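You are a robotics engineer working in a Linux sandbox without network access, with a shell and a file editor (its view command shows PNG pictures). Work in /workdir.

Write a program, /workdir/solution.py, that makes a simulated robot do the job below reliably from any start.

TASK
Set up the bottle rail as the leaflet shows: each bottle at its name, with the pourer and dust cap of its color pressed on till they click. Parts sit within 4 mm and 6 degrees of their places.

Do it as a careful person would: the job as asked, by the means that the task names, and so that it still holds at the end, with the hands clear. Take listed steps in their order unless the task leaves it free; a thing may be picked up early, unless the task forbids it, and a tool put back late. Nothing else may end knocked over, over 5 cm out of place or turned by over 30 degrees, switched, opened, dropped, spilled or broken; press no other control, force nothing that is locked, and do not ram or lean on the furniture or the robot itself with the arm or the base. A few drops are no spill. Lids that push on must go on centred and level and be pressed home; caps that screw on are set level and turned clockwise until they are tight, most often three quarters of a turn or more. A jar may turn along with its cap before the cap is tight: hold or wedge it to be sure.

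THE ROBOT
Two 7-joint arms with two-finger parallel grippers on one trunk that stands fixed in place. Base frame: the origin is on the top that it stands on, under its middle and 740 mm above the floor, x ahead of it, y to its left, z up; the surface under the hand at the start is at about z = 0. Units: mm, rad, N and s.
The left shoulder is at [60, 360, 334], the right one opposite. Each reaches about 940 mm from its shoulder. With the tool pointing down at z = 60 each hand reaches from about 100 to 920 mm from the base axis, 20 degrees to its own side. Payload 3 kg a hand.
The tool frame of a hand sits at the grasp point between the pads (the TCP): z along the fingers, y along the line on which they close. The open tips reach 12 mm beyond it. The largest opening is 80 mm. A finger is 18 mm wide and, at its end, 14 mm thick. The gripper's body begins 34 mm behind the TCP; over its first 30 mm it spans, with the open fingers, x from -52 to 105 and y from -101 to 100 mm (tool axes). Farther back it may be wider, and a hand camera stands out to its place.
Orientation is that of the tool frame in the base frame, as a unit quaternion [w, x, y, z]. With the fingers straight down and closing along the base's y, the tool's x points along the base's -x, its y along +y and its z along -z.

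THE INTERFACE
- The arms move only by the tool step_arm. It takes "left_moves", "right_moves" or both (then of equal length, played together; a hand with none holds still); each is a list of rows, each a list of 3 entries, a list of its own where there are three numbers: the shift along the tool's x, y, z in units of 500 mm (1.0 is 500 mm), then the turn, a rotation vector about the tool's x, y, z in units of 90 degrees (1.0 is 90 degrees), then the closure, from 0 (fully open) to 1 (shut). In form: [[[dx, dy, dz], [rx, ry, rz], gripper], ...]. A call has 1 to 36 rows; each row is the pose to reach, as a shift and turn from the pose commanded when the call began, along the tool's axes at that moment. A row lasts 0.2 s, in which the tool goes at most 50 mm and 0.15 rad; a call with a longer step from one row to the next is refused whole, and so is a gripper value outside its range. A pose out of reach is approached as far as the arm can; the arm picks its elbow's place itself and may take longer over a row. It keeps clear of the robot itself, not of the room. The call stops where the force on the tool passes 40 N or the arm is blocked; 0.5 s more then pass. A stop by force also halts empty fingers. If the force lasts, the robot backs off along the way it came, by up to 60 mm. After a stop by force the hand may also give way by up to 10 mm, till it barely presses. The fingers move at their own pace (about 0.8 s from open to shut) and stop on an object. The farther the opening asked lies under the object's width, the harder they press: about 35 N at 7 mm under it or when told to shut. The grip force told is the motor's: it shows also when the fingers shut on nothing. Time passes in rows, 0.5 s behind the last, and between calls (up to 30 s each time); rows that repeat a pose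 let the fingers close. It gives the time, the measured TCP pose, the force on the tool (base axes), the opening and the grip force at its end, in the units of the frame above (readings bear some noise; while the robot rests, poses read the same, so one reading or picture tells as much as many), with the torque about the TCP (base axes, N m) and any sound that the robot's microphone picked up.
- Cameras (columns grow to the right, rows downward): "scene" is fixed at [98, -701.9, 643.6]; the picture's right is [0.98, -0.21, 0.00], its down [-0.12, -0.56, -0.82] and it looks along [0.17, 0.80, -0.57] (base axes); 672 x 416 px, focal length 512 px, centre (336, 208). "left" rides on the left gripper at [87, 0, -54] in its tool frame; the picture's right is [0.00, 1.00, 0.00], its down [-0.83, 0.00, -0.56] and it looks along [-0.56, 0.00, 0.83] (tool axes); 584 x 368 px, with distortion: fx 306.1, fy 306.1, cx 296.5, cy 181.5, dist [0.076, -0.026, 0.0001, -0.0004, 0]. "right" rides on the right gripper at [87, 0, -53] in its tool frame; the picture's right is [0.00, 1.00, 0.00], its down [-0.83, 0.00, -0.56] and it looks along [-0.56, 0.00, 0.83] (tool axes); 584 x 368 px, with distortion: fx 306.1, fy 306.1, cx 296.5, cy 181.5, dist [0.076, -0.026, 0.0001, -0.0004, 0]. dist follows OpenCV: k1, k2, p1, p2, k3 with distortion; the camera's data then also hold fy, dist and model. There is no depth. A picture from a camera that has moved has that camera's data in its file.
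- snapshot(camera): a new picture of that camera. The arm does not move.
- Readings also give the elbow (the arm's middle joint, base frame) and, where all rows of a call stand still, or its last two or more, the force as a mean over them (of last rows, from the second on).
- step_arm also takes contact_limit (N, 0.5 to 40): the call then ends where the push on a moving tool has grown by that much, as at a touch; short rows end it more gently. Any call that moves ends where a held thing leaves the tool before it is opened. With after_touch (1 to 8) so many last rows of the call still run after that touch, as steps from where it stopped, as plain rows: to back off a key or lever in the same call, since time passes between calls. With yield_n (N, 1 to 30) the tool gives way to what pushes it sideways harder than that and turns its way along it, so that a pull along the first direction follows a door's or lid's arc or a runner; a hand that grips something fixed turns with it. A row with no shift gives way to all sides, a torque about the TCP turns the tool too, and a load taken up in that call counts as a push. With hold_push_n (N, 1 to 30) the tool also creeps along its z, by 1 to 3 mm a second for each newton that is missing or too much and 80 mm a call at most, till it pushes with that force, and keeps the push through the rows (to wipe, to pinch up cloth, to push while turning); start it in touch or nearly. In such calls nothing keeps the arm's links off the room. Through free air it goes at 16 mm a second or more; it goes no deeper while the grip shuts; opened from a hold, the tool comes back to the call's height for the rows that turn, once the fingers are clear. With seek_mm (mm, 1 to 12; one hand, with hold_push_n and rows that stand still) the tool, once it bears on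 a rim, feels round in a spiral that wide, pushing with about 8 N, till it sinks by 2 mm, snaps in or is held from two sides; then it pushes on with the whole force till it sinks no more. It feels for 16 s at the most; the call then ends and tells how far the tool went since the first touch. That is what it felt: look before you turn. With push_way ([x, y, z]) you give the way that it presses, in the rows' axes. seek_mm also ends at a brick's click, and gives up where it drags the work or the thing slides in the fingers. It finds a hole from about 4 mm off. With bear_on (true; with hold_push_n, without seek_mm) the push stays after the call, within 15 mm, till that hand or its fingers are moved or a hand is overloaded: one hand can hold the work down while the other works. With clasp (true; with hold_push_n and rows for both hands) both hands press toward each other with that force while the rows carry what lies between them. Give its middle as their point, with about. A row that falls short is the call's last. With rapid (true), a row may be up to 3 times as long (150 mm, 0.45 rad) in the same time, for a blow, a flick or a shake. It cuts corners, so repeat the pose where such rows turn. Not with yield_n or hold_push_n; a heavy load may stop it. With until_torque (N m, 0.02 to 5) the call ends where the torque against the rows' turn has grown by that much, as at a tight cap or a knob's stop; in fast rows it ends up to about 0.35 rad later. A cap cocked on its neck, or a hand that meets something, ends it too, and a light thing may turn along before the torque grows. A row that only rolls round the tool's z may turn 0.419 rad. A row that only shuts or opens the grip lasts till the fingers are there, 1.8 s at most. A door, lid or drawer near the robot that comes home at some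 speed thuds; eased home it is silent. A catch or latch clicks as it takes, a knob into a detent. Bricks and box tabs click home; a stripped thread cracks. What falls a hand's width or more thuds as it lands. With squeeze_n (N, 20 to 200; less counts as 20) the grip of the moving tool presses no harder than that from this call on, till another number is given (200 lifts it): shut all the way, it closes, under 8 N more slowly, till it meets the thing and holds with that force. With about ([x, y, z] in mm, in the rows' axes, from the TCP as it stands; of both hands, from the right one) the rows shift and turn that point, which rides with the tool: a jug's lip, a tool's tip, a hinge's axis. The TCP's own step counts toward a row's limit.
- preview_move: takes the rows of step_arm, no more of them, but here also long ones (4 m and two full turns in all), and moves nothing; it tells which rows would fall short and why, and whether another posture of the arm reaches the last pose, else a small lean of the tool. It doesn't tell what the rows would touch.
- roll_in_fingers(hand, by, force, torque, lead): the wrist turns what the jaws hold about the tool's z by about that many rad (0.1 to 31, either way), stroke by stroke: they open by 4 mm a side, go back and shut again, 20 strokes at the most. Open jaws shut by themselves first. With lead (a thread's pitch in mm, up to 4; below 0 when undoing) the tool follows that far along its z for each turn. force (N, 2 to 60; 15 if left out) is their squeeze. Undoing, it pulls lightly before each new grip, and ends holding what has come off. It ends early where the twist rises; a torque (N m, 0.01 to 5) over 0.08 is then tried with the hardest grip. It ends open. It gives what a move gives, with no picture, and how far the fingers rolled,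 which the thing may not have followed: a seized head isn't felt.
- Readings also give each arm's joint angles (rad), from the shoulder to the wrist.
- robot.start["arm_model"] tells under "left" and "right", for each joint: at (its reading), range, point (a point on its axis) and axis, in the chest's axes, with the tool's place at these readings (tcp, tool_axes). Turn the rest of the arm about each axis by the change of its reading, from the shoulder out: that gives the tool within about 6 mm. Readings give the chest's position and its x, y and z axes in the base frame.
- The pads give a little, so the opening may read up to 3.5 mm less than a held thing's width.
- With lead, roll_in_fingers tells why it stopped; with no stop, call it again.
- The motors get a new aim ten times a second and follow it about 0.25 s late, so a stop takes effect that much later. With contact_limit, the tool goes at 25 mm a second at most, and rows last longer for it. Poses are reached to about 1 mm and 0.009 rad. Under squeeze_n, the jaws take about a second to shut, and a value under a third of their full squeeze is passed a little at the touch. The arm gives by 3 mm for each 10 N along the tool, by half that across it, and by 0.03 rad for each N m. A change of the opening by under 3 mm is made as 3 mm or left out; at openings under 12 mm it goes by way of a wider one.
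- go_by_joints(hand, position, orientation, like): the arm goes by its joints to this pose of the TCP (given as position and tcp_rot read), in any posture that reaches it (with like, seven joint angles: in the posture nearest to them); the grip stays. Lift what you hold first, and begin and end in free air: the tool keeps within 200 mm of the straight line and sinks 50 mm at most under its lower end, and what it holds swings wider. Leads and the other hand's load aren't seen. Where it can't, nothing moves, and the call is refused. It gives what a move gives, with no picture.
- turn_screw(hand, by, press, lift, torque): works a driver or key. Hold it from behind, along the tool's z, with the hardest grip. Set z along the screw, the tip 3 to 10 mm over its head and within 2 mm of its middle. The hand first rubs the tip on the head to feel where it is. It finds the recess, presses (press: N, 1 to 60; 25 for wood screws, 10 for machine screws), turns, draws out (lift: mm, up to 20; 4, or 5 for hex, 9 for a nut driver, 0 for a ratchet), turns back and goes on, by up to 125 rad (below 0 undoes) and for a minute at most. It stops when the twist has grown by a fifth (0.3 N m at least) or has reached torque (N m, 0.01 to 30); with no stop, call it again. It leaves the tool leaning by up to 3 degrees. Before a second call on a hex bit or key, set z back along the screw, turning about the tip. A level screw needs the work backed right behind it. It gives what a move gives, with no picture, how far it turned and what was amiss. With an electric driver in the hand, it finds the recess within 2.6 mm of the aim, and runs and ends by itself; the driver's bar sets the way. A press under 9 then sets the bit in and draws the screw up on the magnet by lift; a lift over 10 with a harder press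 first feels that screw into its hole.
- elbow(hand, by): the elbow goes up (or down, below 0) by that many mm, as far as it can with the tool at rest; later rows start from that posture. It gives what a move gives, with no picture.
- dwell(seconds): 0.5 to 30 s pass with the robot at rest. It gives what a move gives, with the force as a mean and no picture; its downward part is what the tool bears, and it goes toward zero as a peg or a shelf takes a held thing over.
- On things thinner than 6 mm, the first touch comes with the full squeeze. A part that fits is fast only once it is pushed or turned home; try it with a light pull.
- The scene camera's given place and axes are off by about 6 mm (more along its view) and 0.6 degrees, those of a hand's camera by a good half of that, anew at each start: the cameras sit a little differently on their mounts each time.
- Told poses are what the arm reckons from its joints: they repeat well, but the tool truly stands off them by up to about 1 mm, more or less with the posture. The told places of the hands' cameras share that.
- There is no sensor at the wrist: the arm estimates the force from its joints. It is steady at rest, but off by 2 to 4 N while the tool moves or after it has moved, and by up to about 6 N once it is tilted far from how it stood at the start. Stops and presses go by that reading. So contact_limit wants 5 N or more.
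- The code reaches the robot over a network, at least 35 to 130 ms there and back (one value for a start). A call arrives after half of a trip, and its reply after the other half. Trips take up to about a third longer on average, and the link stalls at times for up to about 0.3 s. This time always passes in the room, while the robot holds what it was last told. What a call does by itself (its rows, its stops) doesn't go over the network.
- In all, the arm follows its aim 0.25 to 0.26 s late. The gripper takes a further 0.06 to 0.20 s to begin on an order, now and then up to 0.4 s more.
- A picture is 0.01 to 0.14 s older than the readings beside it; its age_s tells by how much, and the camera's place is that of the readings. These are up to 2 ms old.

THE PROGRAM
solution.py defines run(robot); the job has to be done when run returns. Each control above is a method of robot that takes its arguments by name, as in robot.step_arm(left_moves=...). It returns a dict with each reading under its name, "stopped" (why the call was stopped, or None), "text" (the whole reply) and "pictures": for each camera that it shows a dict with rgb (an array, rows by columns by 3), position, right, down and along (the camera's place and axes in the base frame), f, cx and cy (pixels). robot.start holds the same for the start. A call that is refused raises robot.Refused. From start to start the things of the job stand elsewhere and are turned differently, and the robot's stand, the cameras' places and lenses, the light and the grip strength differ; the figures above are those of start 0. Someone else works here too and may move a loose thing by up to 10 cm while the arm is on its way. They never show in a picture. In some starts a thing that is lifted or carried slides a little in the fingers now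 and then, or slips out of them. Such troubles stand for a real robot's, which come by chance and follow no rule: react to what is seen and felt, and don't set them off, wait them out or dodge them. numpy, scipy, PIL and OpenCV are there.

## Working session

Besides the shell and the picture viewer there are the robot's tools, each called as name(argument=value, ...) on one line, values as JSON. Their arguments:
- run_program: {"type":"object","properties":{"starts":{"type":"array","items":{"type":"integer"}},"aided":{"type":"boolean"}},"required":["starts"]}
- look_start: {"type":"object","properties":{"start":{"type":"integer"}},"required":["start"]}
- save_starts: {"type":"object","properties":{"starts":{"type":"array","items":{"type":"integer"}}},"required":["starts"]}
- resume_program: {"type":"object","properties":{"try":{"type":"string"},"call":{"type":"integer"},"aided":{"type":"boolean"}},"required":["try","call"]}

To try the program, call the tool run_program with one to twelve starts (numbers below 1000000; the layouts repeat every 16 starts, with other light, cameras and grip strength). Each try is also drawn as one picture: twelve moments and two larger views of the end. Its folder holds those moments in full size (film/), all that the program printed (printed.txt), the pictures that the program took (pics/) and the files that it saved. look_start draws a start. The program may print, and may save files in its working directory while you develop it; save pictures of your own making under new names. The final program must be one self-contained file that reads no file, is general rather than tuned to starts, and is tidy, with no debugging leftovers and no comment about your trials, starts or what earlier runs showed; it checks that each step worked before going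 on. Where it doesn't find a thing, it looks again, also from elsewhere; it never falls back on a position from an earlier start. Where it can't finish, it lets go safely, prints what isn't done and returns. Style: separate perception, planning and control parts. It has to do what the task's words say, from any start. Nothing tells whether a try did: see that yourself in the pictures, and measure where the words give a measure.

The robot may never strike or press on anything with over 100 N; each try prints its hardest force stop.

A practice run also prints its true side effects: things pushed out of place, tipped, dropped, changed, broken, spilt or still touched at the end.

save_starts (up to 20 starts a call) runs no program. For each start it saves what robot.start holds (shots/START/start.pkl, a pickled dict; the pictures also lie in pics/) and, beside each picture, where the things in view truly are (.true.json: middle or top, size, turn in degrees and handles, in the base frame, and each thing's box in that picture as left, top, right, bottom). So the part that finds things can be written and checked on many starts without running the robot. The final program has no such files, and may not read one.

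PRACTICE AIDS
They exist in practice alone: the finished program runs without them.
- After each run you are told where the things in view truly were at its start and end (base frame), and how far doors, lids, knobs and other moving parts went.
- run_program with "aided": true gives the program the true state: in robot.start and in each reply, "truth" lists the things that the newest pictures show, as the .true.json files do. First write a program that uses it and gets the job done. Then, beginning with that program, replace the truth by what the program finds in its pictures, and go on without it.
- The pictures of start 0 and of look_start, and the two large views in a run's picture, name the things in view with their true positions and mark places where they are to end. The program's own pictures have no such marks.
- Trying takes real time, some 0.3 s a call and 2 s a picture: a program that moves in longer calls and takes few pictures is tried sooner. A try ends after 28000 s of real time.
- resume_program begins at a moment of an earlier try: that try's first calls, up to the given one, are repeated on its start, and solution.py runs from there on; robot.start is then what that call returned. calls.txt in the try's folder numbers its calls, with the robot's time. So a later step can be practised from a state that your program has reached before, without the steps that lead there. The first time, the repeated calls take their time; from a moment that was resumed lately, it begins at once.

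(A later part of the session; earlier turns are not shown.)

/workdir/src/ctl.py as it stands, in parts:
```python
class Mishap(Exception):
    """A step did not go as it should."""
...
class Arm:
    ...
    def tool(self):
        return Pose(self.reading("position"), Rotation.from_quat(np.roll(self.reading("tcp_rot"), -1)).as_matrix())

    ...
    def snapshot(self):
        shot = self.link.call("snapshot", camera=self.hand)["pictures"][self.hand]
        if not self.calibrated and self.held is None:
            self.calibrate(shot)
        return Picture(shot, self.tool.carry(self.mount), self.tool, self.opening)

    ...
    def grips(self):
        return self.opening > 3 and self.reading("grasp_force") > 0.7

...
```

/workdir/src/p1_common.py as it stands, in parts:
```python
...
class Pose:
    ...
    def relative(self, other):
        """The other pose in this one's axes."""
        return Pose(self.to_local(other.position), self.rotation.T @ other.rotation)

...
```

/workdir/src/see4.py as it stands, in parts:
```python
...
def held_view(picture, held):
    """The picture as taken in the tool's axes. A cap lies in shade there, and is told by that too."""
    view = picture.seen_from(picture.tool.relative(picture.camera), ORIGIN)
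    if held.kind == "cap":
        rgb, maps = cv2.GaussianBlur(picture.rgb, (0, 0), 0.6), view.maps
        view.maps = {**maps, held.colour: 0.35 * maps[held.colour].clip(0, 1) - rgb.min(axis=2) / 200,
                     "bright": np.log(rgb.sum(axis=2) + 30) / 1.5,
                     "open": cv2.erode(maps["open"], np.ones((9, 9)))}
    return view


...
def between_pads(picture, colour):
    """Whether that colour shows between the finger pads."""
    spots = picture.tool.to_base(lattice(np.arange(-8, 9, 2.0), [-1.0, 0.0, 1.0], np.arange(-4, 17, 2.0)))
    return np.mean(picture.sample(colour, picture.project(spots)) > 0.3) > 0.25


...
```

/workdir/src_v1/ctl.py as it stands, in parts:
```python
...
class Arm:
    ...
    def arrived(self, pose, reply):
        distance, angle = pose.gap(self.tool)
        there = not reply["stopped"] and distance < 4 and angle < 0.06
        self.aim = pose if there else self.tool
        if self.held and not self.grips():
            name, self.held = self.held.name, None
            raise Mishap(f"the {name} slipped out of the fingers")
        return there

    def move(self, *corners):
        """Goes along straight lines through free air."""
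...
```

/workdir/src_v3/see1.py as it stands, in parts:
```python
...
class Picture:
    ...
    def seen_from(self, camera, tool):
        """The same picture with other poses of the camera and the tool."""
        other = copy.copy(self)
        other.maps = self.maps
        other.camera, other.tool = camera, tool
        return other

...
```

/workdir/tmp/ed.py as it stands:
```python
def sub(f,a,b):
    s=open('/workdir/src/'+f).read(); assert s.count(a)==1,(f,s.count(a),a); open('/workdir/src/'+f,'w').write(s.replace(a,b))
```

```bash
cd /workdir; cat src/ctl.py src/job.py
```

```text
class Mishap(Exception):
    """A step did not go as it should."""


class Halt(Mishap):
    """An arm did not get to the end of a move."""


class Refusal(Halt):
    """The robot did not accept a call."""


class Stuck(Exception):
    """The job cannot go on."""


class Link:
    """The calls to the robot, its latest readings, and the count of clicks that it has heard."""

    def __init__(self, robot):
        self.robot, self.readings, self.clicks = robot, dict(robot.start), 0

    def call(self, control, **arguments):
        try:
            reply = getattr(self.robot, control)(**arguments)
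        except self.robot.Refused as refusal:
            raise Refusal(f"a move was refused: {refusal}") from refusal
        self.readings.update(reply)
        self.clicks += "snap" in str(reply.get("heard"))
        return reply


def told_camera(shot):
    axes = np.transpose([shot["right"], shot["down"], shot["along"]])
    return Pose(np.array(shot["position"], float), Rotation.from_matrix(axes).as_matrix())


class Arm:
    """One arm with its gripper and its camera.

    Its aim is the pose that it was last told; barred are the postures that the robot would not take.
    """

    FULL_OPENING = 80.0
    CAP_OPENING = 11.5
    # The waiting posture: out to the side, with the shoulder's bulge turned out of the other arm's way.
    HOME = np.array([-1.5, -0.2, 0.95, 2.05, 0.15, 1.2, 0.0])

    def __init__(self, link, hand):
        self.link, self.hand = link, hand
        self.kinematics = Kinematics(link.readings["arm_model"][hand], np.array(link.readings["chest position"]))
        self.aim, self.asked_opening = self.tool, self.FULL_OPENING
        self.held, self.dropped, self.barred = None, None, []
        shot = link.readings["pictures"][hand]
        self.mount, self.calibrated = self.tool.relative(told_camera(shot)), False
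        self.calibrate(shot)

    def reading(self, name):
        return np.array(self.link.readings[f"{self.hand}_{name}"], float)

    @property
    def tool(self):
        return Pose(self.reading("position"), Rotation.from_quat(np.roll(self.reading("tcp_rot"), -1)).as_matrix())

    @property
    def joints(self):
        return self.reading("joint angles")

    @property
    def opening(self):
        return float(self.reading("gripper_width"))

    @property
    def at_home(self):
        return np.abs(self.joints - self.HOME).max() < 0.3

    @property
    def carried(self):
        """The held part in the base frame."""
        return self.held.at(self.tool.carry(self.held.pose))

    # ---- Camera

    def calibrate(self, shot):
        mount, support = calibrate_mount(Picture(shot, self.mount, ORIGIN, self.opening))
        if support > 0.65:
            self.mount, self.calibrated = mount, True

    def look(self):
        self.link.call("dwell", seconds=0.5)
        self.check_grip()
        return self.snapshot()

    def snapshot(self):
        shot = self.link.call("snapshot", camera=self.hand)["pictures"][self.hand]
        if not self.calibrated and self.held is None:
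            self.calibrate(shot)
        return Picture(shot, self.tool.carry(self.mount), self.tool, self.opening)

    # ---- Moves

    def send(self, control, end, **arguments):
        """Makes a move that is to end at that pose. Returns whether nothing stopped it."""
        reply = self.link.call(control, **arguments)
        fell_short = "out of reach" in reply["text"]
        self.aim = self.tool if reply["stopped"] or fell_short else end
        self.check_grip()
        if fell_short and end.gap(self.tool)[0] > 3:
            self.barred.append(self.joints)
            raise Halt(f"the {self.hand} arm cannot go on that way")
        return not reply["stopped"]

    def step(self, poses, **options):
        rows = [[(local.position / 500).tolist(),
                 (Rotation.from_matrix(local.rotation).as_rotvec() / (np.pi / 2)).tolist(),
                 1 - self.asked_opening / self.FULL_OPENING] for local in map(self.aim.relative, poses)]
        return self.send("step_arm", poses[-1], **{f"{self.hand}_moves": rows}, **options)

    def check_arrival(self, done):
        """After a move through free air the tool has to be at its aim."""
        distance, angle = self.aim.gap(self.tool)
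        if distance > 2 or angle > 0.02:
            self.aim = self.tool
        if not done or distance > 10:
            raise Halt(f"the {self.hand} arm stopped short")

    def move(self, *corners):
        """Goes along straight lines through free air."""
        corners = [self.aim, *corners]
        poses = [pose for a, b in zip(corners, corners[1:]) for pose in straight_line(a, b, 30)]
        for first in range(0, len(poses), 30):
            self.check_arrival(self.step(poses[first:first + 30]))

    def feel_to(self, pose, limit, stride=5.0):
        """Goes slowly straight to the pose till the push grows by limit. Returns the way left."""
        self.step(straight_line(self.aim, pose, stride)[:36], contact_limit=limit)
        return pose.gap(self.tool)[0]

    def ease_off(self):
        self.step([self.tool])

    def travel(self, waypoints, splits=2):
        """Goes by its joints through the postures; a leg that is refused, in halves."""
        for joints in waypoints:
            pose = self.kinematics.pose(joints)
            quaternion = np.roll(Rotation.from_matrix(pose.rotation).as_quat(), 1)
            try:
                self.check_arrival(self.send("go_by_joints", pose, hand=self.hand, position=pose.position.tolist(),
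                                             orientation=quaternion.tolist(), like=joints.tolist()))
            except Refusal:
                if not splits:
                    self.barred.append(joints)
                    raise
                self.travel([(self.joints + joints) / 2, joints], splits - 1)

    # ---- Gripper

    def set_opening(self, opening):
        if abs(opening - self.asked_opening) > 0.5:
            self.asked_opening = opening
            self.step([self.aim])

    def grips(self):
        return self.opening > 3 and self.reading("grasp_force") > 0.7

    def check_grip(self):
        """A soft cap can stay in the fingers while they hardly feel it, so the camera has a say."""
        if self.held and not self.grips() and not (self.held.kind == "cap" and between_pads(self.snapshot(), self.held.colour)):
            self.held, self.dropped = None, self.carried
            raise Mishap(f"the {self.dropped.name} slipped out of the fingers")

    def take_hold(self, part):
        """Shuts the fingers on the part; on a cap, which is soft, only till they feel it."""
        held = part.at(self.tool.relative(part.pose))
        if part.kind == "cap":
            opening = width_in_fingers(held)
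            while opening > self.CAP_OPENING and self.reading("grasp_force") < 1.5:
                opening = opening - 4 if opening > self.CAP_OPENING + 7 else self.CAP_OPENING
                self.set_opening(opening)
        else:
            self.set_opening(0.0)
        if not self.grips():
            raise Mishap(f"the fingers missed the {part.name}")
        self.held = held.at(held.pose.shifted([0.0, -held.middle[1], 0.0]))

    def let_go(self, opening):
        self.held, self.dropped = None, self.carried
        self.set_opening(max(opening, self.opening + 5))
# Views that together cover the table: the hand, the camera's place and the place that it looks at.
SURVEY = (
    ("right", (285, -300, 470), (300, -300, 0)),
    ("right", (295, 0, 470), (310, 0, 0)),
    ("right", (385, -150, 495), (540, -110, 0)),
    ("left", (290, 230, 560), (310, 230, 0)),
    ("left", (390, 315, 540), (540, 290, 0)),
    ("left", (290, 480, 560), (310, 480, 0)),
)
WIDER_SURVEY = (
    ("right", (430, -380, 480), (560, -420, 0)),
    ("right", (330, -150, 450), (140, -130, 0)),
    ("left", (330, 130, 450), (140, 130, 0)),
    ("left", (450, 480, 520), (540, 540, 0)),
)
# The camera's places for looking at the rail: along it, to its side and up.
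RAIL_VIEWS = ((0, 190, 330), (0, 110, 380), (-120, 200, 300), (120, 200, 300))
FIXTURE_SUPPORT = {"rail": 0.35, "leaflet": 0.3, "block": 0.34}
PARTS = [(kind, colour) for kind in SHAPES for colour in COLOURS]
MOST_TRIES = 8
TOUCH = 8.0
PRESSES = (18.0, 28.0)
NEAR = 38.0
# The gaps between a held part and its seat at which the camera looks at both.
HIGH_GAP, LOW_GAP = 45.0, 10.0
# Offsets by which a part that does not go in is tried anew: along the camera's view, and across.
NUDGES = {
    "bottle": ((0, 0), (0, 3), (0, -3), (3, 1.5), (-3, -1.5), (3, -1.5), (-3, 1.5)),
    "pourer": ((0, 0), (2.2, 0), (-2.2, 0), (0, 0), (0, 2), (0, -2)),
    "cap": ((0, 0), (0, 0), (2.2, 0), (-2.2, 0), (0, 2), (0, -2)),
}


class Job:
    """The job, step by step. One arm works at a time, while the other waits at its home."""

    def __init__(self, robot):
        self.link = Link(robot)
        self.arms = {hand: Arm(self.link, hand) for hand in ("right", "left")}
        self.stand = stand_surface([arm.kinematics.shoulder for arm in self.arms.values()])
        self.scene = Scene()
        self.seated, self.lost = set(), set()
        self.tries, self.moved_aside = Counter(), Counter()
        self.failed_grasps = defaultdict(list)

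    # ---- Sharing the room

    def other(self, arm):
        return next(other for other in self.arms.values() if other is not arm)

    def planner(self, arm, other_at_home=True):
        other = self.other(arm)
        surface = other.kinematics.surface(other.HOME if other_at_home else other.joints)
        return Planner(arm.kinematics, arm.joints, self.scene, np.vstack([self.stand, surface]), arm.held, arm.barred)

    def get_clear(self, arm):
        """Backs the hand off till it has room for a joint move."""
        for _ in range(6):
            step = self.planner(arm).way_clear(arm.aim)
            if not step or not arm.step([step]):
                break

    def go_home(self, arm):
        if not arm.at_home:
            waypoints = self.planner(arm, other_at_home=False).joint_way(arm.HOME)
            if not waypoints:
                self.get_clear(arm)
                waypoints = self.planner(arm, other_at_home=False).joint_way(arm.HOME)
            if not waypoints:
                raise Mishap(f"the {arm.hand} arm has no free way home")
            arm.travel(waypoints)

    def travel(self, arm, visit):
        """Brings the arm to the outer end of the visit's way in."""
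        self.go_home(self.other(arm))
        arm.travel(visit.waypoints)

    # ---- Looking

    def view(self, eye, target, arms=None, azimuths=AZIMUTHS[::3]):
        """Pictures of the target from that place: one, or none if no arm gets its camera there."""
        eye, target = np.array(eye, float), np.array(target, float)
        for arm in arms or sorted(self.arms.values(), key=lambda arm: -eye[1] * arm.kinematics.shoulder[1]):
            visit = self.planner(arm).plan_pose([viewing_pose(eye, target, azimuth, arm.mount) for azimuth in azimuths])
            if visit:
                self.travel(arm, visit)
                arm.set_opening(arm.FULL_OPENING)
                return [arm.look()]
        return []

    def survey(self, views):
        return [picture for hand, eye, target in views
                for picture in self.view(eye, target, [self.arms[hand]], (0.0, np.pi))]

    def rail_views(self, height):
        """Pictures of the rail at that height, one place after another, from the near side first."""
        for (along, aside, rise), side in product(RAIL_VIEWS, (1, -1)):
            rail = self.scene.rail
            side *= np.sign(rail.rotation[:2, 1] @ [-1, -1])
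            yield from self.view(rail.to_base([along, side * aside, rise]), rail.to_base(height * UP))

    def find_fixtures(self, pictures):
        fits = {name: find_fixture(pictures, name) for name in FIXTURE_SUPPORT}
        poses = {name: fit.pose for name, fit in fits.items() if fit.support > FIXTURE_SUPPORT[name]}
        self.scene = replace(self.scene, **poses)
        return len(poses) == len(fits)

    def note(self, found):
        self.scene = replace(self.scene, parts={**self.scene.parts, **found})
        self.lost -= set(found)

    def loose(self):
        return [(kind, colour) for kind, colour in PARTS if f"{colour} {kind}" not in self.seated]

    def read_rail(self, pictures):
        """Looks at the rail from its sides, till it is measured from near and its names are read."""
        for picture in self.rail_views(30):
            fit = measure_rail([picture], self.scene.rail)
            if fit.support > FIXTURE_SUPPORT["rail"]:
                pictures = pictures + [picture]
                self.scene = replace(self.scene, rail=fit.pose, plates=read_plates(pictures, fit.pose))
                if self.scene.plates:
                    return
        raise Mishap("the names on the rail could not be read")

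    def get_to_know_the_table(self):
        for arm in self.arms.values():
            arm.move(arm.aim.shifted([-30.0, 0.0, max(420 - arm.aim.position[2], 0.0)]))
        pictures = self.survey(SURVEY)
        if not self.find_fixtures(pictures):
            pictures += self.survey(WIDER_SURVEY)
            self.find_fixtures(pictures)
        if self.scene.rail is None or self.scene.leaflet is None:
            raise Mishap("the rail or the leaflet was not found")
        self.lost = {f"{colour} {kind}" for kind, colour in PARTS}
        self.note(find_parts(pictures, self.scene, PARTS))
        if self.lost:
            self.note(find_parts(pictures + self.survey(WIDER_SURVEY), self.scene, PARTS))
        self.read_rail(pictures)

    def search(self, kind, colour):
        """Looks for a loose part: round its last known place, then all over the table."""
        name = f"{colour} {kind}"
        last = self.scene.parts.get(name)
        views = [(eye, target) for _, eye, target in SURVEY + WIDER_SURVEY]
        if last:
            spot = last.middle * [1, 1, 0]
            views.sort(key=lambda view: np.linalg.norm(view[1] - spot))
            views[:0] = [(spot + offset, spot) for offset in ((40, 0, 440), (0, -130, 420), (0, 130, 420))]
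        for eye, target in views:
            found = find_parts(self.view(eye, target), self.scene, [(kind, colour)])
            if found and found[name].score > (SEEN + SEEN_WELL) / 2:
                self.note(found)
                return
        self.tries[name] += MOST_TRIES // 2
        raise Mishap(f"the {name} is nowhere to be seen")

    def inspect(self, kind):
        """Looks the rail over. Parts of that kind that are not at their places count as lost again."""
        doubted = [part for part in self.scene.parts.values() if part.kind == kind and part.name in self.seated]
        for picture in self.rail_views(170) if doubted else ():
            doubted = [part for part in doubted if measure_seated([picture], part).score < SEEN]
            if not doubted:
                return True
        for part in doubted:
            print(f"The {part.name} is not seen at its place.")
            self.seated.remove(part.name)
            self.lost.add(part.name)
        return not doubted

    # ---- Taking

    def choose(self, parts):
        """The arm, part and visit to go on with, and whether the part is only to be moved aside."""
        best, limit = None, np.inf
        parts = sorted(parts, key=lambda part: self.tries[part.name])
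        planners = {arm: self.planner(arm) for arm in sorted(self.arms.values(), key=lambda arm: arm.at_home)}
        for aside, arm, part in product((False, True), planners, parts):
            cost = 0.5 * arm.at_home + 0.3 * self.tries[part.name] + aside * (3.0 + 2 * self.moved_aside[part.name])
            if limit > max(cost + 0.5, 1.3) and not (aside and part.standing and part.kind == "pourer"):
                plan = planners[arm].plan_grab if aside else planners[arm].plan_take
                failed = [grasp for grasp, place in self.failed_grasps[arm, part.name]
                          if np.linalg.norm(place - part.middle) < 15]
                visit = plan(part, limit - cost, failed)
                if visit:
                    best, limit = (arm, part, visit, aside), cost + visit.cost
        return best

    def sight(self, arm, part):
        """Looks at a part from over it, and notes where it and its neighbours are."""
        found = find_parts([arm.look()], self.scene, self.loose(), within=170)
        self.note({name: seen for name, seen in found.items() if seen.score > SEEN_WELL or name == part.name})
        if part.name not in found:
            self.lost.add(part.name)
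            raise Mishap(f"the {part.name} is not where it was")
        return found[part.name]

    def refit(self, arm, visit, planned, seen):
        """The visit fitted to where the part is now seen."""
        distance, angle = visit.grasp.pose(planned).gap(visit.grasp.pose(seen))
        fitted = self.planner(arm).later(arm.joints, self.scene.without(seen)).taking(seen, visit.grasp)
        if distance > 15 or angle > 0.3 or angle_between(planned.axis, seen.axis) > 0.3 or not np.isfinite(fitted.cost):
            raise Mishap(f"the {seen.name} lies otherwise than planned")
        return replace(fitted, way_out=fitted.way_out[:len(visit.way_out)])

    def take(self, arm, part, visit):
        """Takes the part and lifts it. Returns it as it lay."""
        self.travel(arm, visit)
        arm.set_opening(visit.opening)
        arm.move(visit.way_in[0])
        seen = self.sight(arm, part)
        visit = self.refit(arm, visit, part, seen)
        try:
            arm.move(backed_off(visit.goal, NEAR))
            picture = arm.look()
            part = fit_resting([picture], seen, reaches_for(picture, seen, 5))
            if part.score < SEEN or np.linalg.norm(part.middle - seen.middle) > 5:
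                self.lost.add(part.name)
                raise Mishap(f"the {part.name} has moved")
            visit = self.refit(arm, visit, seen, part)
            arm.set_opening(visit.opening)
            arm.move(backed_off(visit.goal, NEAR - 8))
            if arm.feel_to(visit.goal, TOUCH) > 3:
                raise Mishap(f"the fingers met something before the {part.name}")
            arm.take_hold(part)
        except Mishap:
            arm.set_opening(visit.opening)
            arm.move(visit.way_in[0])
            raise
        self.scene = self.scene.without(part)
        try:
            arm.move(visit.way_out[0], visit.way_out[-1])
        except Halt:
            if arm.tool.position[2] < visit.way_out[0].position[2] - 5:
                raise
        return part

    def put_down(self, arm, visit):
        self.travel(arm, visit)
        arm.move(visit.way_in[0], visit.goal.shifted(30 * UP))
        arm.feel_to(visit.goal, TOUCH)
        self.scene = self.scene.with_part(arm.carried)
        arm.let_go(visit.opening)
        arm.move(visit.way_out[-1])

    def move_aside(self, arm, as_it_lay):
        """Puts the held part down where it can be taken in the way that its seat asks for."""
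        carrier = self.planner(arm)
        moved = plan_move_aside(as_it_lay, carrier, [self.planner(taker) for taker in self.arms.values()])
        self.moved_aside[as_it_lay.name] += 1
        if not moved:
            raise Mishap(f"there is no better place for the {as_it_lay.name}")
        self.put_down(arm, carrier.plan_put_down(moved))

    # ---- Seating

    def seating_pose(self, arm):
        return seated_pose(arm.held, self.scene.seat(arm.held), arm.aim.rotation)

    def check_held(self, arm):
        """Takes over from a new picture how the held part lies in the fingers. Returns the picture."""
        picture = arm.look()
        seen = measure_held(picture, arm.held)
        if seen.score > SEEN:
            arm.held = seen
        elif self.tries[seen.name] < MOST_TRIES / 2:
            raise Mishap(f"the {seen.name} is not seen well in the fingers")
        return picture

    def check_seat(self, arm, pictures, known):
        """Takes over from the pictures where the thing stands that is to receive the held part."""
        held = arm.held
        if held.kind == "bottle":
            fit = measure_rail([picture.behind(known.parts.values()) for picture in pictures], known.rail)
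            if fit.support > SEEN_WELL and fit.points > 15:
                self.scene = replace(known, rail=fit.pose)
        else:
            below = measure_seated(pictures, known.parts[f"{held.colour} {BELOW[held.kind]}"])
            if below.score > (SEEN + SEEN_WELL) / 2:
                self.scene = known.with_part(below)

    def bring_over_seat(self, arm):
        """Carries the held part high over its seat. Returns the visit that puts it on."""
        for _ in range(4):
            visit = self.planner(arm).plan_place()
            if not visit:
                self.get_clear(arm)
                continue
            try:
                self.travel(arm, visit)
            except Halt:
                self.check_held(arm)
                continue
            self.check_held(arm)
            if visit.goal.gap(self.seating_pose(arm))[1] < 0.15:
                return visit
        raise Mishap(f"the {arm.held.name} cannot be put on as it is held")

    def line_up(self, arm, visit, gaps):
        """Lowers the held part upright to just over its seat, with a look at each gap.

        Returns the tool's pose for seating it, or None if it has turned too far in the fingers.
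        """
        known, pictures, goal = self.scene, [], self.seating_pose(arm)
        for gap in (*gaps, LOW_GAP, LOW_GAP):
            above = goal.shifted((arm.held.shape.seat[1] + gap) * UP)
            arm.move(above.shifted(max(arm.aim.position[2] - above.position[2], 0.0) * UP), above)
            pictures.append(self.check_held(arm).behind([arm.carried]))
            self.check_seat(arm, pictures, known)
            before, goal = goal, self.seating_pose(arm)
            if visit.goal.gap(goal)[1] > 0.2:
                return None
            distance, angle = before.gap(goal)
            if gap == LOW_GAP and distance < 4 and angle < 0.06:
                break
        return goal

    def enter(self, arm, goal):
        """Lowers the held part gently into or over its seat. Returns whether it went."""
        held, depth = arm.held, arm.held.shape.seat[1]
        arm.move(goal.shifted((depth + LOW_GAP) * UP))
        if held.kind == "cap":
            arm.feel_to(goal.shifted((depth - 8) * UP), TOUCH)
            seen = measure_held(arm.look(), held)
            if seen.score > SEEN and held.pose.gap(seen.pose)[0] > 4:
                arm.held = seen
                return False
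        return arm.feel_to(goal.shifted((-6 if held.kind == "bottle" else 2) * UP), TOUCH) < depth / 2

    def press(self, arm, goal, clicks):
        """Presses the held part down till there are more clicks than these. Returns whether it clicked."""
        for force in PRESSES:
            if self.link.clicks == clicks:
                arm.feel_to(goal.shifted(-10 * UP), force, stride=1.5)
        arm.ease_off()
        return self.link.clicks > clicks

    def take_anew(self, arm, visit):
        """Lets the part settle in its seat and takes it as it then sits. Returns the tool's pose."""
        held, part = arm.held, self.as_seated(arm.held)
        arm.let_go(visit.opening)
        part = measure_seated([arm.look()], part)
        goal = seated_pose(held, part.pose.position, arm.aim.rotation)
        if part.score < SEEN:
            raise Mishap(f"the {part.name} has not stayed in its seat")
        arm.move(goal)
        arm.take_hold(part)
        return goal

    def push_home(self, arm, visit, goal):
        """Puts the held part on its seat, with a click unless it is a bottle. Returns whether it is home."""
        clicks = self.link.clicks
        if not self.enter(arm, goal):
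            return False
        if arm.held.kind == "bottle" or self.press(arm, goal, clicks):
            return True
        self.check_held(arm)
        astray = arm.carried.pose.position - self.scene.seat(arm.held)
        return np.linalg.norm(astray[:2]) < 7 and self.press(arm, self.take_anew(arm, visit), clicks)

    def as_seated(self, part):
        return part.at(Pose(self.scene.seat(part), np.eye(3)))

    def seat(self, arm):
        """Puts the held part on its seat, lets go and draws back."""
        goal = None
        for ahead, aside in NUDGES[arm.held.kind]:
            gaps = (LOW_GAP,) if goal else (HIGH_GAP, LOW_GAP)
            if not goal:
                visit = self.bring_over_seat(arm)
            goal = self.line_up(arm, visit, gaps)
            if goal:
                across = goal.rotation[:, 1]
                if self.push_home(arm, visit, goal.shifted(aside * across + ahead * np.cross(UP, across))):
                    break
            rise = arm.held.shape.seat[1] + LOW_GAP if goal else APPROACH
            arm.move(arm.aim.shifted(max(self.scene.seat(arm.held)[2] + rise - arm.carried.pose.position[2], 0) * UP))
        else:
            raise Mishap(f"the {arm.held.name} does not go home")
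        part = self.as_seated(arm.held)
        self.scene = self.scene.with_part(part)
        self.seated.add(part.name)
        arm.let_go(visit.opening)
        arm.move(arm.aim.shifted(30 * UP))
        seen = measure_seated([arm.look()], part)
        if seen.score > SEEN_WELL:
            self.scene = self.scene.with_part(seen)
        arm.move(goal.shifted(visit.way_out[-1].position - visit.goal.position))

    # ---- The steps of the leaflet

    def recover(self, arm, as_it_lay):
        """After a mishap: gets the hand clear and empty, and notes where to seek a dropped part."""
        for _ in range(3):
            try:
                self.get_clear(arm)
                visit = arm.held and self.planner(arm).plan_release(as_it_lay)
                if visit:
                    self.put_down(arm, visit)
            except Mishap as mishap:
                print(f"Trying again: {mishap}.")
            if not arm.held:
                break
        else:
            raise Stuck(f"the {arm.held.name} cannot be put down")
        if as_it_lay.name not in self.scene.parts:
            last, seated = arm.dropped.middle, self.as_seated(as_it_lay)
            on_seat = np.linalg.norm((last - seated.middle)[:2]) < 5 and last[2] < seated.middle[2] + 30
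            below = as_it_lay.at(as_it_lay.pose.shifted((last - as_it_lay.middle) * [1, 1, 0]))
            self.scene = self.scene.with_part(seated if on_seat else below)
            self.lost.add(as_it_lay.name)

    def handle(self, arm, part, visit, aside):
        """Takes a part to its seat, or aside."""
        self.tries[part.name] += 1
        try:
            part = self.take(arm, part, visit)
            if aside:
                self.move_aside(arm, part)
            else:
                self.seat(arm)
                print(f"The {part.name} is in place.")
        except Mishap as mishap:
            print(f"Trying again: {mishap}.")
            self.failed_grasps[arm, part.name].append((visit.grasp, part.middle))
            self.recover(arm, part)

    def pending(self, kind):
        """The colours whose part of that kind can go on next."""
        return [colour for colour in COLOURS
                if f"{colour} {kind}" not in self.seated and self.tries[f"{colour} {kind}"] < MOST_TRIES
                and (kind == "bottle" or f"{colour} {BELOW[kind]}" in self.seated)]

    def set_next(self, kind):
        names = [f"{colour} {kind}" for colour in self.pending(kind)]
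        for colour, name in zip(self.pending(kind), names):
            if name in self.lost:
                self.tries[name] += 1
                self.search(kind, colour)
        choice = self.choose([self.scene.parts[name] for name in names])
        if choice:
            self.handle(*choice)
        else:
            self.tries.update(names * 2)
            self.lost.update(names)
            self.rest()
            raise Mishap(f"no arm can get at the remaining {kind}s")

    def set_all(self, kind):
        for _ in range(MOST_TRIES * (len(COLOURS) + 1)):
            try:
                if self.pending(kind):
                    self.set_next(kind)
                elif self.inspect(kind):
                    return
            except Mishap as mishap:
                print(f"Trying again: {mishap}.")

    def rest(self):
        for arm in sorted(self.arms.values(), key=lambda arm: arm.at_home):
            self.go_home(arm)

    def give_up(self):
        """Lowers whatever is still held till it rests, and lets go."""
        for arm in self.arms.values():
            with suppress(Mishap):
                for _ in range(3):
                    if arm.held and arm.feel_to(arm.aim.shifted(-170 * UP), TOUCH) > 5:
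                        arm.let_go(arm.opening + 15)
                        self.get_clear(arm)


def run(robot):
    job = Job(robot)
    try:
        job.get_to_know_the_table()
        for kind in SHAPES:
            job.set_all(kind)
        job.rest()
    except (Mishap, Stuck) as reason:
        print(f"Stopped: {reason}.")
        job.give_up()
    undone = [f"{colour} {kind}" for kind, colour in job.loose()]
    print(f"Not done: {', '.join(undone)}." if undone else "The bottle rail is set up.")
```

```bash
cd /workdir; J=/tmp/bash_jobs.1000/5b6e6ed440c7; sed -n 30,45p $J/stdout; cat tmp/t_held.py; cat tmp/dev.py; cat tmp/sum.sh
```

```text
17 of 664
mode 0 lat pct [0.8 1.6 3.1] axial [0.4 1.  2.6] tilt [0.7 1.9 5.3] score [0.65 0.7  0.79] t 1.08
mode 1 lat pct [0.9 2.  3.9] axial [0.7 1.4 2.9] tilt [1.4 2.8 6.5] score [0.65 0.72 0.81] t 1.07
mode 2 lat pct [0.9 2.  3.8] axial [0.6 1.3 2.5] tilt [1.4 3.  7.1] score [0.64 0.72 0.82] t 1.07
mode 3 lat pct [0.9 2.2 3.8] axial [0.7 1.4 2.9] tilt [1.4 2.8 6.1] score [0.65 0.72 0.81] t 1.07
022_start53 274 check_held blue [1.   3.89 1.32 4.35 0.79]
022_start53 274 check_held blue [2.   3.78 1.25 4.79 0.79]
022_start53 274 check_held blue [3.   3.77 1.25 4.73 0.79]
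022_start53 277 check_held blue [3.   3.51 0.98 4.27 0.78]
022_start59 329 check_held yellow [2.   1.05 0.18 7.08 0.68]
022_start59 332 check_held yellow [1.   0.64 0.23 6.48 0.7 ]
022_start59 335 check_held yellow [2.   0.39 0.77 6.45 0.73]
022_start59 335 check_held yellow [3.   0.1  0.43 6.13 0.71]
8 of 664
from lib import *
import time
from multiprocessing import Pool
def true_held(p):
    t=p.truth[tname(p.held.kind,p.held.colour)]; c=p.tool.to_local(t['centre']); up=p.tool.rotation[2]
    a=np.linspace(-np.pi,np.pi,3601); ax=np.c_[np.sin(a),0*a,np.cos(a)]
    tilt=np.degrees(np.arccos(np.clip(ax@up,-1,1))); out=[]
    for sgn in (1,-1):
        side=np.cross(up,ax)[:,1]*sgn>=0
        axis=ax[((tilt-t['tilt'])**2+1e6*~side).argmin()]
        out.append(p.held.at(Pose(c-axis*p.held.shape.length/2,turn_between(p.held.axis,axis)@p.held.pose.rotation)))
    v=held_view(p,p.held)
    if t['tilt']<=1: return min(out,key=lambda q:angle_between(q.axis,p.held.axis))
    return max(out,key=lambda q:fit_held(v,q,1)[1])
kind=sys.argv[1]; L=[p for p in held_looks(kind) if not p.run.startswith(("013","014")) and p.held.axis[0]<.8 and tname(p.held.kind,p.held.colour) in p.truth]
def one(i):
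    p=L[i]; t=true_held(p); rng=np.random.default_rng(i); out=[]
    pic=p
    if kind=='cap' and len(sys.argv)>2: pic=p.behind([p.scene.parts[p.held.colour+' pourer']])
    for mode in range(4):
        slide=np.zeros(3); turn=0
        if mode in (1,3): a=rng.uniform(-.8,.8); slide=rng.uniform(3,10)*np.array([np.sin(a),0,np.cos(a)])
        if mode in (2,3): turn=rng.choice([-1,1])*rng.uniform(.08,.6 if kind!='bottle' else .3)
        if kind=='bottle': slide=-t.axis*np.linalg.norm(slide)
        prior=t.at(Pose(np.zeros(3),turn_y(turn)).carry(t.pose.shifted(-slide+rng.normal(0,.5,3)*[1,.4,1])))
        t0=time.process_time(); r=measure_held(pic,prior); dt=time.process_time()-t0
        e=r.pose.position-t.pose.position; ax=e@t.axis
        out.append((i,mode,np.linalg.norm(e-ax*t.axis),abs(ax),np.degrees(angle_between(r.axis,t.axis)),r.score,dt))
    p.__dict__.pop('maps',None)
    return out
R=np.array(sum(Pool(2).map(one,range(len(L))),[]))
for m in range(4):
    r=R[R[:,1]==m]; print('mode',m,'lat pct',np.percentile(r[:,2],[50,90,100]).round(1),'axial',np.percentile(r[:,3],[50,90,100]).round(1),'tilt',np.percentile(r[:,4],[50,90,100]).round(1),'score',np.percentile(r[:,5],[0,5,50]).round(2),'t %.2f'%r[:,6].mean())
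bad=R[(R[:,2]>3.5)|(R[:,3]>4)|(R[:,4]>6)|(R[:,5]<.55)]
for b in bad[:40]: p=L[int(b[0])]; print(p.run,p.n,p.by[-1],p.held.colour,b[1:6].round(2))
print(len(bad),'of',len(R))


# ---- development logging only
import pickle, time as _time, traceback
np.set_printoptions(suppress=True, linewidth=200)
_BN={'blue':'light rum','yellow':'gold rum','red':'dark rum','green':'lime juice'}
_D=dict(f=None,truth={},log=[],link=None,pic=None,t=0,n=0)
def _w(*a): print('%3d %4.0f'%(_D['n'],_D['t']),*a,file=_D['f'],flush=True)
def _tn(p): return 'small %s bottle'%_BN[p.colour] if p.kind=='bottle' else p.colour+(' pourer' if p.kind=='pourer' else ' dust cap')
def _err(p,axes=None):
    t=_D['truth'].get(_tn(p))
    if not t: return ''
    e=p.point(p.shape.length/2)-t['centre']
    w=unit((p.middle-_D['pic'].camera.position)*[1,1,0]); e=np.array([e@w,e@np.cross(UP,w),e[2]])
    return 'err(depth,lat,z) %s tilt %.0f/%.0f'%(e.round(1),np.degrees(np.arccos(np.clip(p.axis[2],-1,1))),t['tilt'])+(' yaw %.0f/%.0f'%(np.degrees(p.azimuth),t['yaw']) if p.kind=='cap' and not p.standing else '')
_call=Link.call
def _logged_call(self,control,**kw):
    h=kw.get('hand') or kw.get('camera') or ('left' if 'left_moves' in kw else 'right'); q0=np.array(self.readings[h+'_joint angles']); t0=self.readings['time_s']
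    try: r=_call(self,control,**kw)
    except Mishap as m: _w('  REFUSED',control,h,m,kw.get('position'),kw.get('like'),q0); raise
    _D['n']+=1; R=self.readings; _D['t']=R['time_s']; q=np.array(R[h+'_joint angles'])
    if control=='snapshot':
        old=_D['truth']; new={t['name']:t for t in r.get('truth',[])}
        _D['truth']=new; _D.setdefault('all',{})
        for n,t in new.items():
            o=_D['all'].get(n)
            if o and np.linalg.norm(np.subtract(o['centre'],t['centre']))>3 and not any(a.held and _tn(a.held)==n for a in _D['job'].arms.values()): _w('  (truth moved)',n,o['centre'],'->',t['centre'],t['tilt'])
            _D['all'][n]=t
    x=(' STOP '+r['stopped'][:150] if r.get('stopped') else '')+(' HEARD '+str(r['heard']) if r.get('heard') else '')+(' OUT-OF-REACH' if 'out of reach' in r['text'] else '')
    if control=='go_by_joints': _w('  gj',h[0],np.round(kw['position']),'dq %.2f dt %.1f off %.2f'%(np.abs(q-q0).max(),R['time_s']-t0,np.abs(q-kw['like']).max()),q.round(2),x)
    if control=='step_arm': _w('  st',h[0],len(kw[h+'_moves']),kw.get('contact_limit',''),R[h+'_position'],'F',R[h+'_contact_force'],'w',R[h+'_gripper_width'],R[h+'_grasp_force'],q.round(2),x)
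    return r
Link.call=_logged_call
_look=Arm.look
def _logged_look(self):
    p=_look(self); q=copy.copy(p); q.__dict__.pop('maps',None); q.rgb=q.rgb.astype(np.uint8)
    P=lambda a:(a.position,a.rotation); T=lambda a:(a.kind,a.colour,P(a.pose),a.score); sc=_D['job'].scene
    _D['log'].append(dict(n=_D['n'],hand=self.hand,by=[f.name for f in traceback.extract_stack()[-4:-1]],rgb=q.rgb,camera=P(p.camera),tool=P(p.tool),opening=p.opening,joints=self.joints,focal=p.focal,centre=p.centre,dist=p.distortion,truth=_D['truth'],held=self.held and T(self.held),parts=[T(a) for a in sc.parts.values()],fix={k:getattr(sc,k) and P(getattr(sc,k)) for k in ('rail','block','leaflet')},plates=sc.plates,seated=set(_D['job'].seated)))
    _D['pic']=p; return p
Arm.look=_logged_look
def _wrap(name,show):
    f=globals()[name]
    def g(*a,**k):
        r=f(*a,**k); _w(name,show(r,*a)); return r
    globals()[name]=g
_wrap('find_parts',lambda r,pics,*a:''.join('\n            %s %.2f %s'%(n,p.score,_err(p)) for n,p in r.items()))
_wrap('measure_held',lambda r,pic,h:'%s %.2f shift %s turn %.1f %s'%(r.name,r.score,(r.pose.position-h.pose.position).round(1),np.degrees(angle_between(r.axis,h.axis)),_err(r.at(pic.tool.carry(r.pose)))))
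_wrap('measure_seated',lambda r,pic,p:'%s %.2f shift %s %s'%(r.name,r.score,(r.pose.position-p.pose.position).round(1),_err(r)))
_wrap('measure_rail',lambda r,pics,p:'%.2f n%d shift %s true %s got %s'%(r.support,r.points,(r.pose.position-p.position).round(1),(_D['truth'].get('bottle rail') or {}).get('centre'),r.pose.position.round(1)))
_wrap('find_fixture',lambda r,pics,n:'%s %.2f %s'%(n,r.support,r.pose.position.round(1)))
_wrap('calibrate_mount',lambda r,*a:'%.2f %s'%(r[1],r[0].position.round(1)))
_wrap('plan_move_aside',lambda r,*a:r and r.middle.round())
_choose=Job.choose
def _logged_choose(self,parts):
    t=_time.process_time(); r=_choose(self,parts)
    if r: a,p,v,s=r; _w('\n==== choose',a.hand,p.name,p.middle.round(),'aside' if s else '','az %.0f lean %.0f h %d open %.0f cost %.1f cpu %.0f'%(np.degrees(v.grasp.azimuth),np.degrees(v.grasp.lean),v.grasp.height,v.opening,v.cost,_time.process_time()-t))
    return r
Job.choose=_logged_choose
_hold=Arm.take_hold
def _logged_hold(self,part): _w('take_hold %.2f'%part.score,_err(part)); return _hold(self,part)
Arm.take_hold=_logged_hold
_push=Job.push_home
def _logged_push(self,arm,visit,goal): _w('push_home goal',goal.position.round(1),'slant %.0f'%np.degrees(angle_between(goal.rotation[:,2],-UP))); return _push(self,arm,visit,goal)
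Job.push_home=_logged_push
def _mishap_init(self,*a): Exception.__init__(self,*a); _w('MISHAP',*a)
Mishap.__init__=_mishap_init
_init=Job.__init__
def _job_init(self,robot): _D['job']=self; _init(self,robot)
Job.__init__=_job_init
_run=run
def run(robot):
    _D['f']=open('dev.txt','w'); t=_time.time()
    try: _run(robot)
    finally:
        pickle.dump(_D['log'],open('looks.pkl','wb')); _w('real %.0f cpu %.0f'%(_time.time()-t,_time.process_time()))
#!/bin/bash
# sum.sh runs... : mishaps and moved things per run
for r in "$@"; do echo "## $r: $(tail -1 /workdir/runs/$r/dev.txt)"; grep -E "MISHAP|REFUSED|aside|thud|OUT-OF" /workdir/runs/$r/dev.txt | grep -v "a move was refused: it found no way there; nothing moved$" | sed -E 's/ \[[- 0-9.]{30,}\] ?/ /; s/a move was refused: it found no way there; nothing moved//' | cut -c1-130; done
```

```bash
cd /workdir/tmp && python3 - <<'E'
from ed import sub
sub('see4.py','''    """The picture as taken in the tool's axes. A cap lies in shade there, and is told by that too."""
    view = picture.seen_from(picture.tool.relative(picture.camera), ORIGIN)
    if held.kind == "cap":''','''    """The picture as taken in the tool's axes. A small part lies in shade there, and is told by that too."""
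    view = picture.seen_from(picture.tool.relative(picture.camera), ORIGIN)
    if held.kind != "bottle":''')
sub('see4.py','> 0.3) > 0.25','> 0.3) > 0.33')
sub('ctl.py','''        if self.held and not self.grips() and not (self.held.kind == "cap" and between_pads(self.snapshot(), self.held.colour)):
            self.held, self.dropped = None, self.carried
            raise Mishap(f"the {self.dropped.name} slipped out of the fingers")''','''        held = self.held
        if held is None or self.grips() or (held.kind == "cap" and between_pads(self.snapshot(), held.colour)):
            return
        self.held, self.dropped = None, self.carried
        raise Mishap(f"the {held.name} slipped out of the fingers")''')
E
cd /workdir && ./build.sh dev && echo ok
```

```text
ok
```

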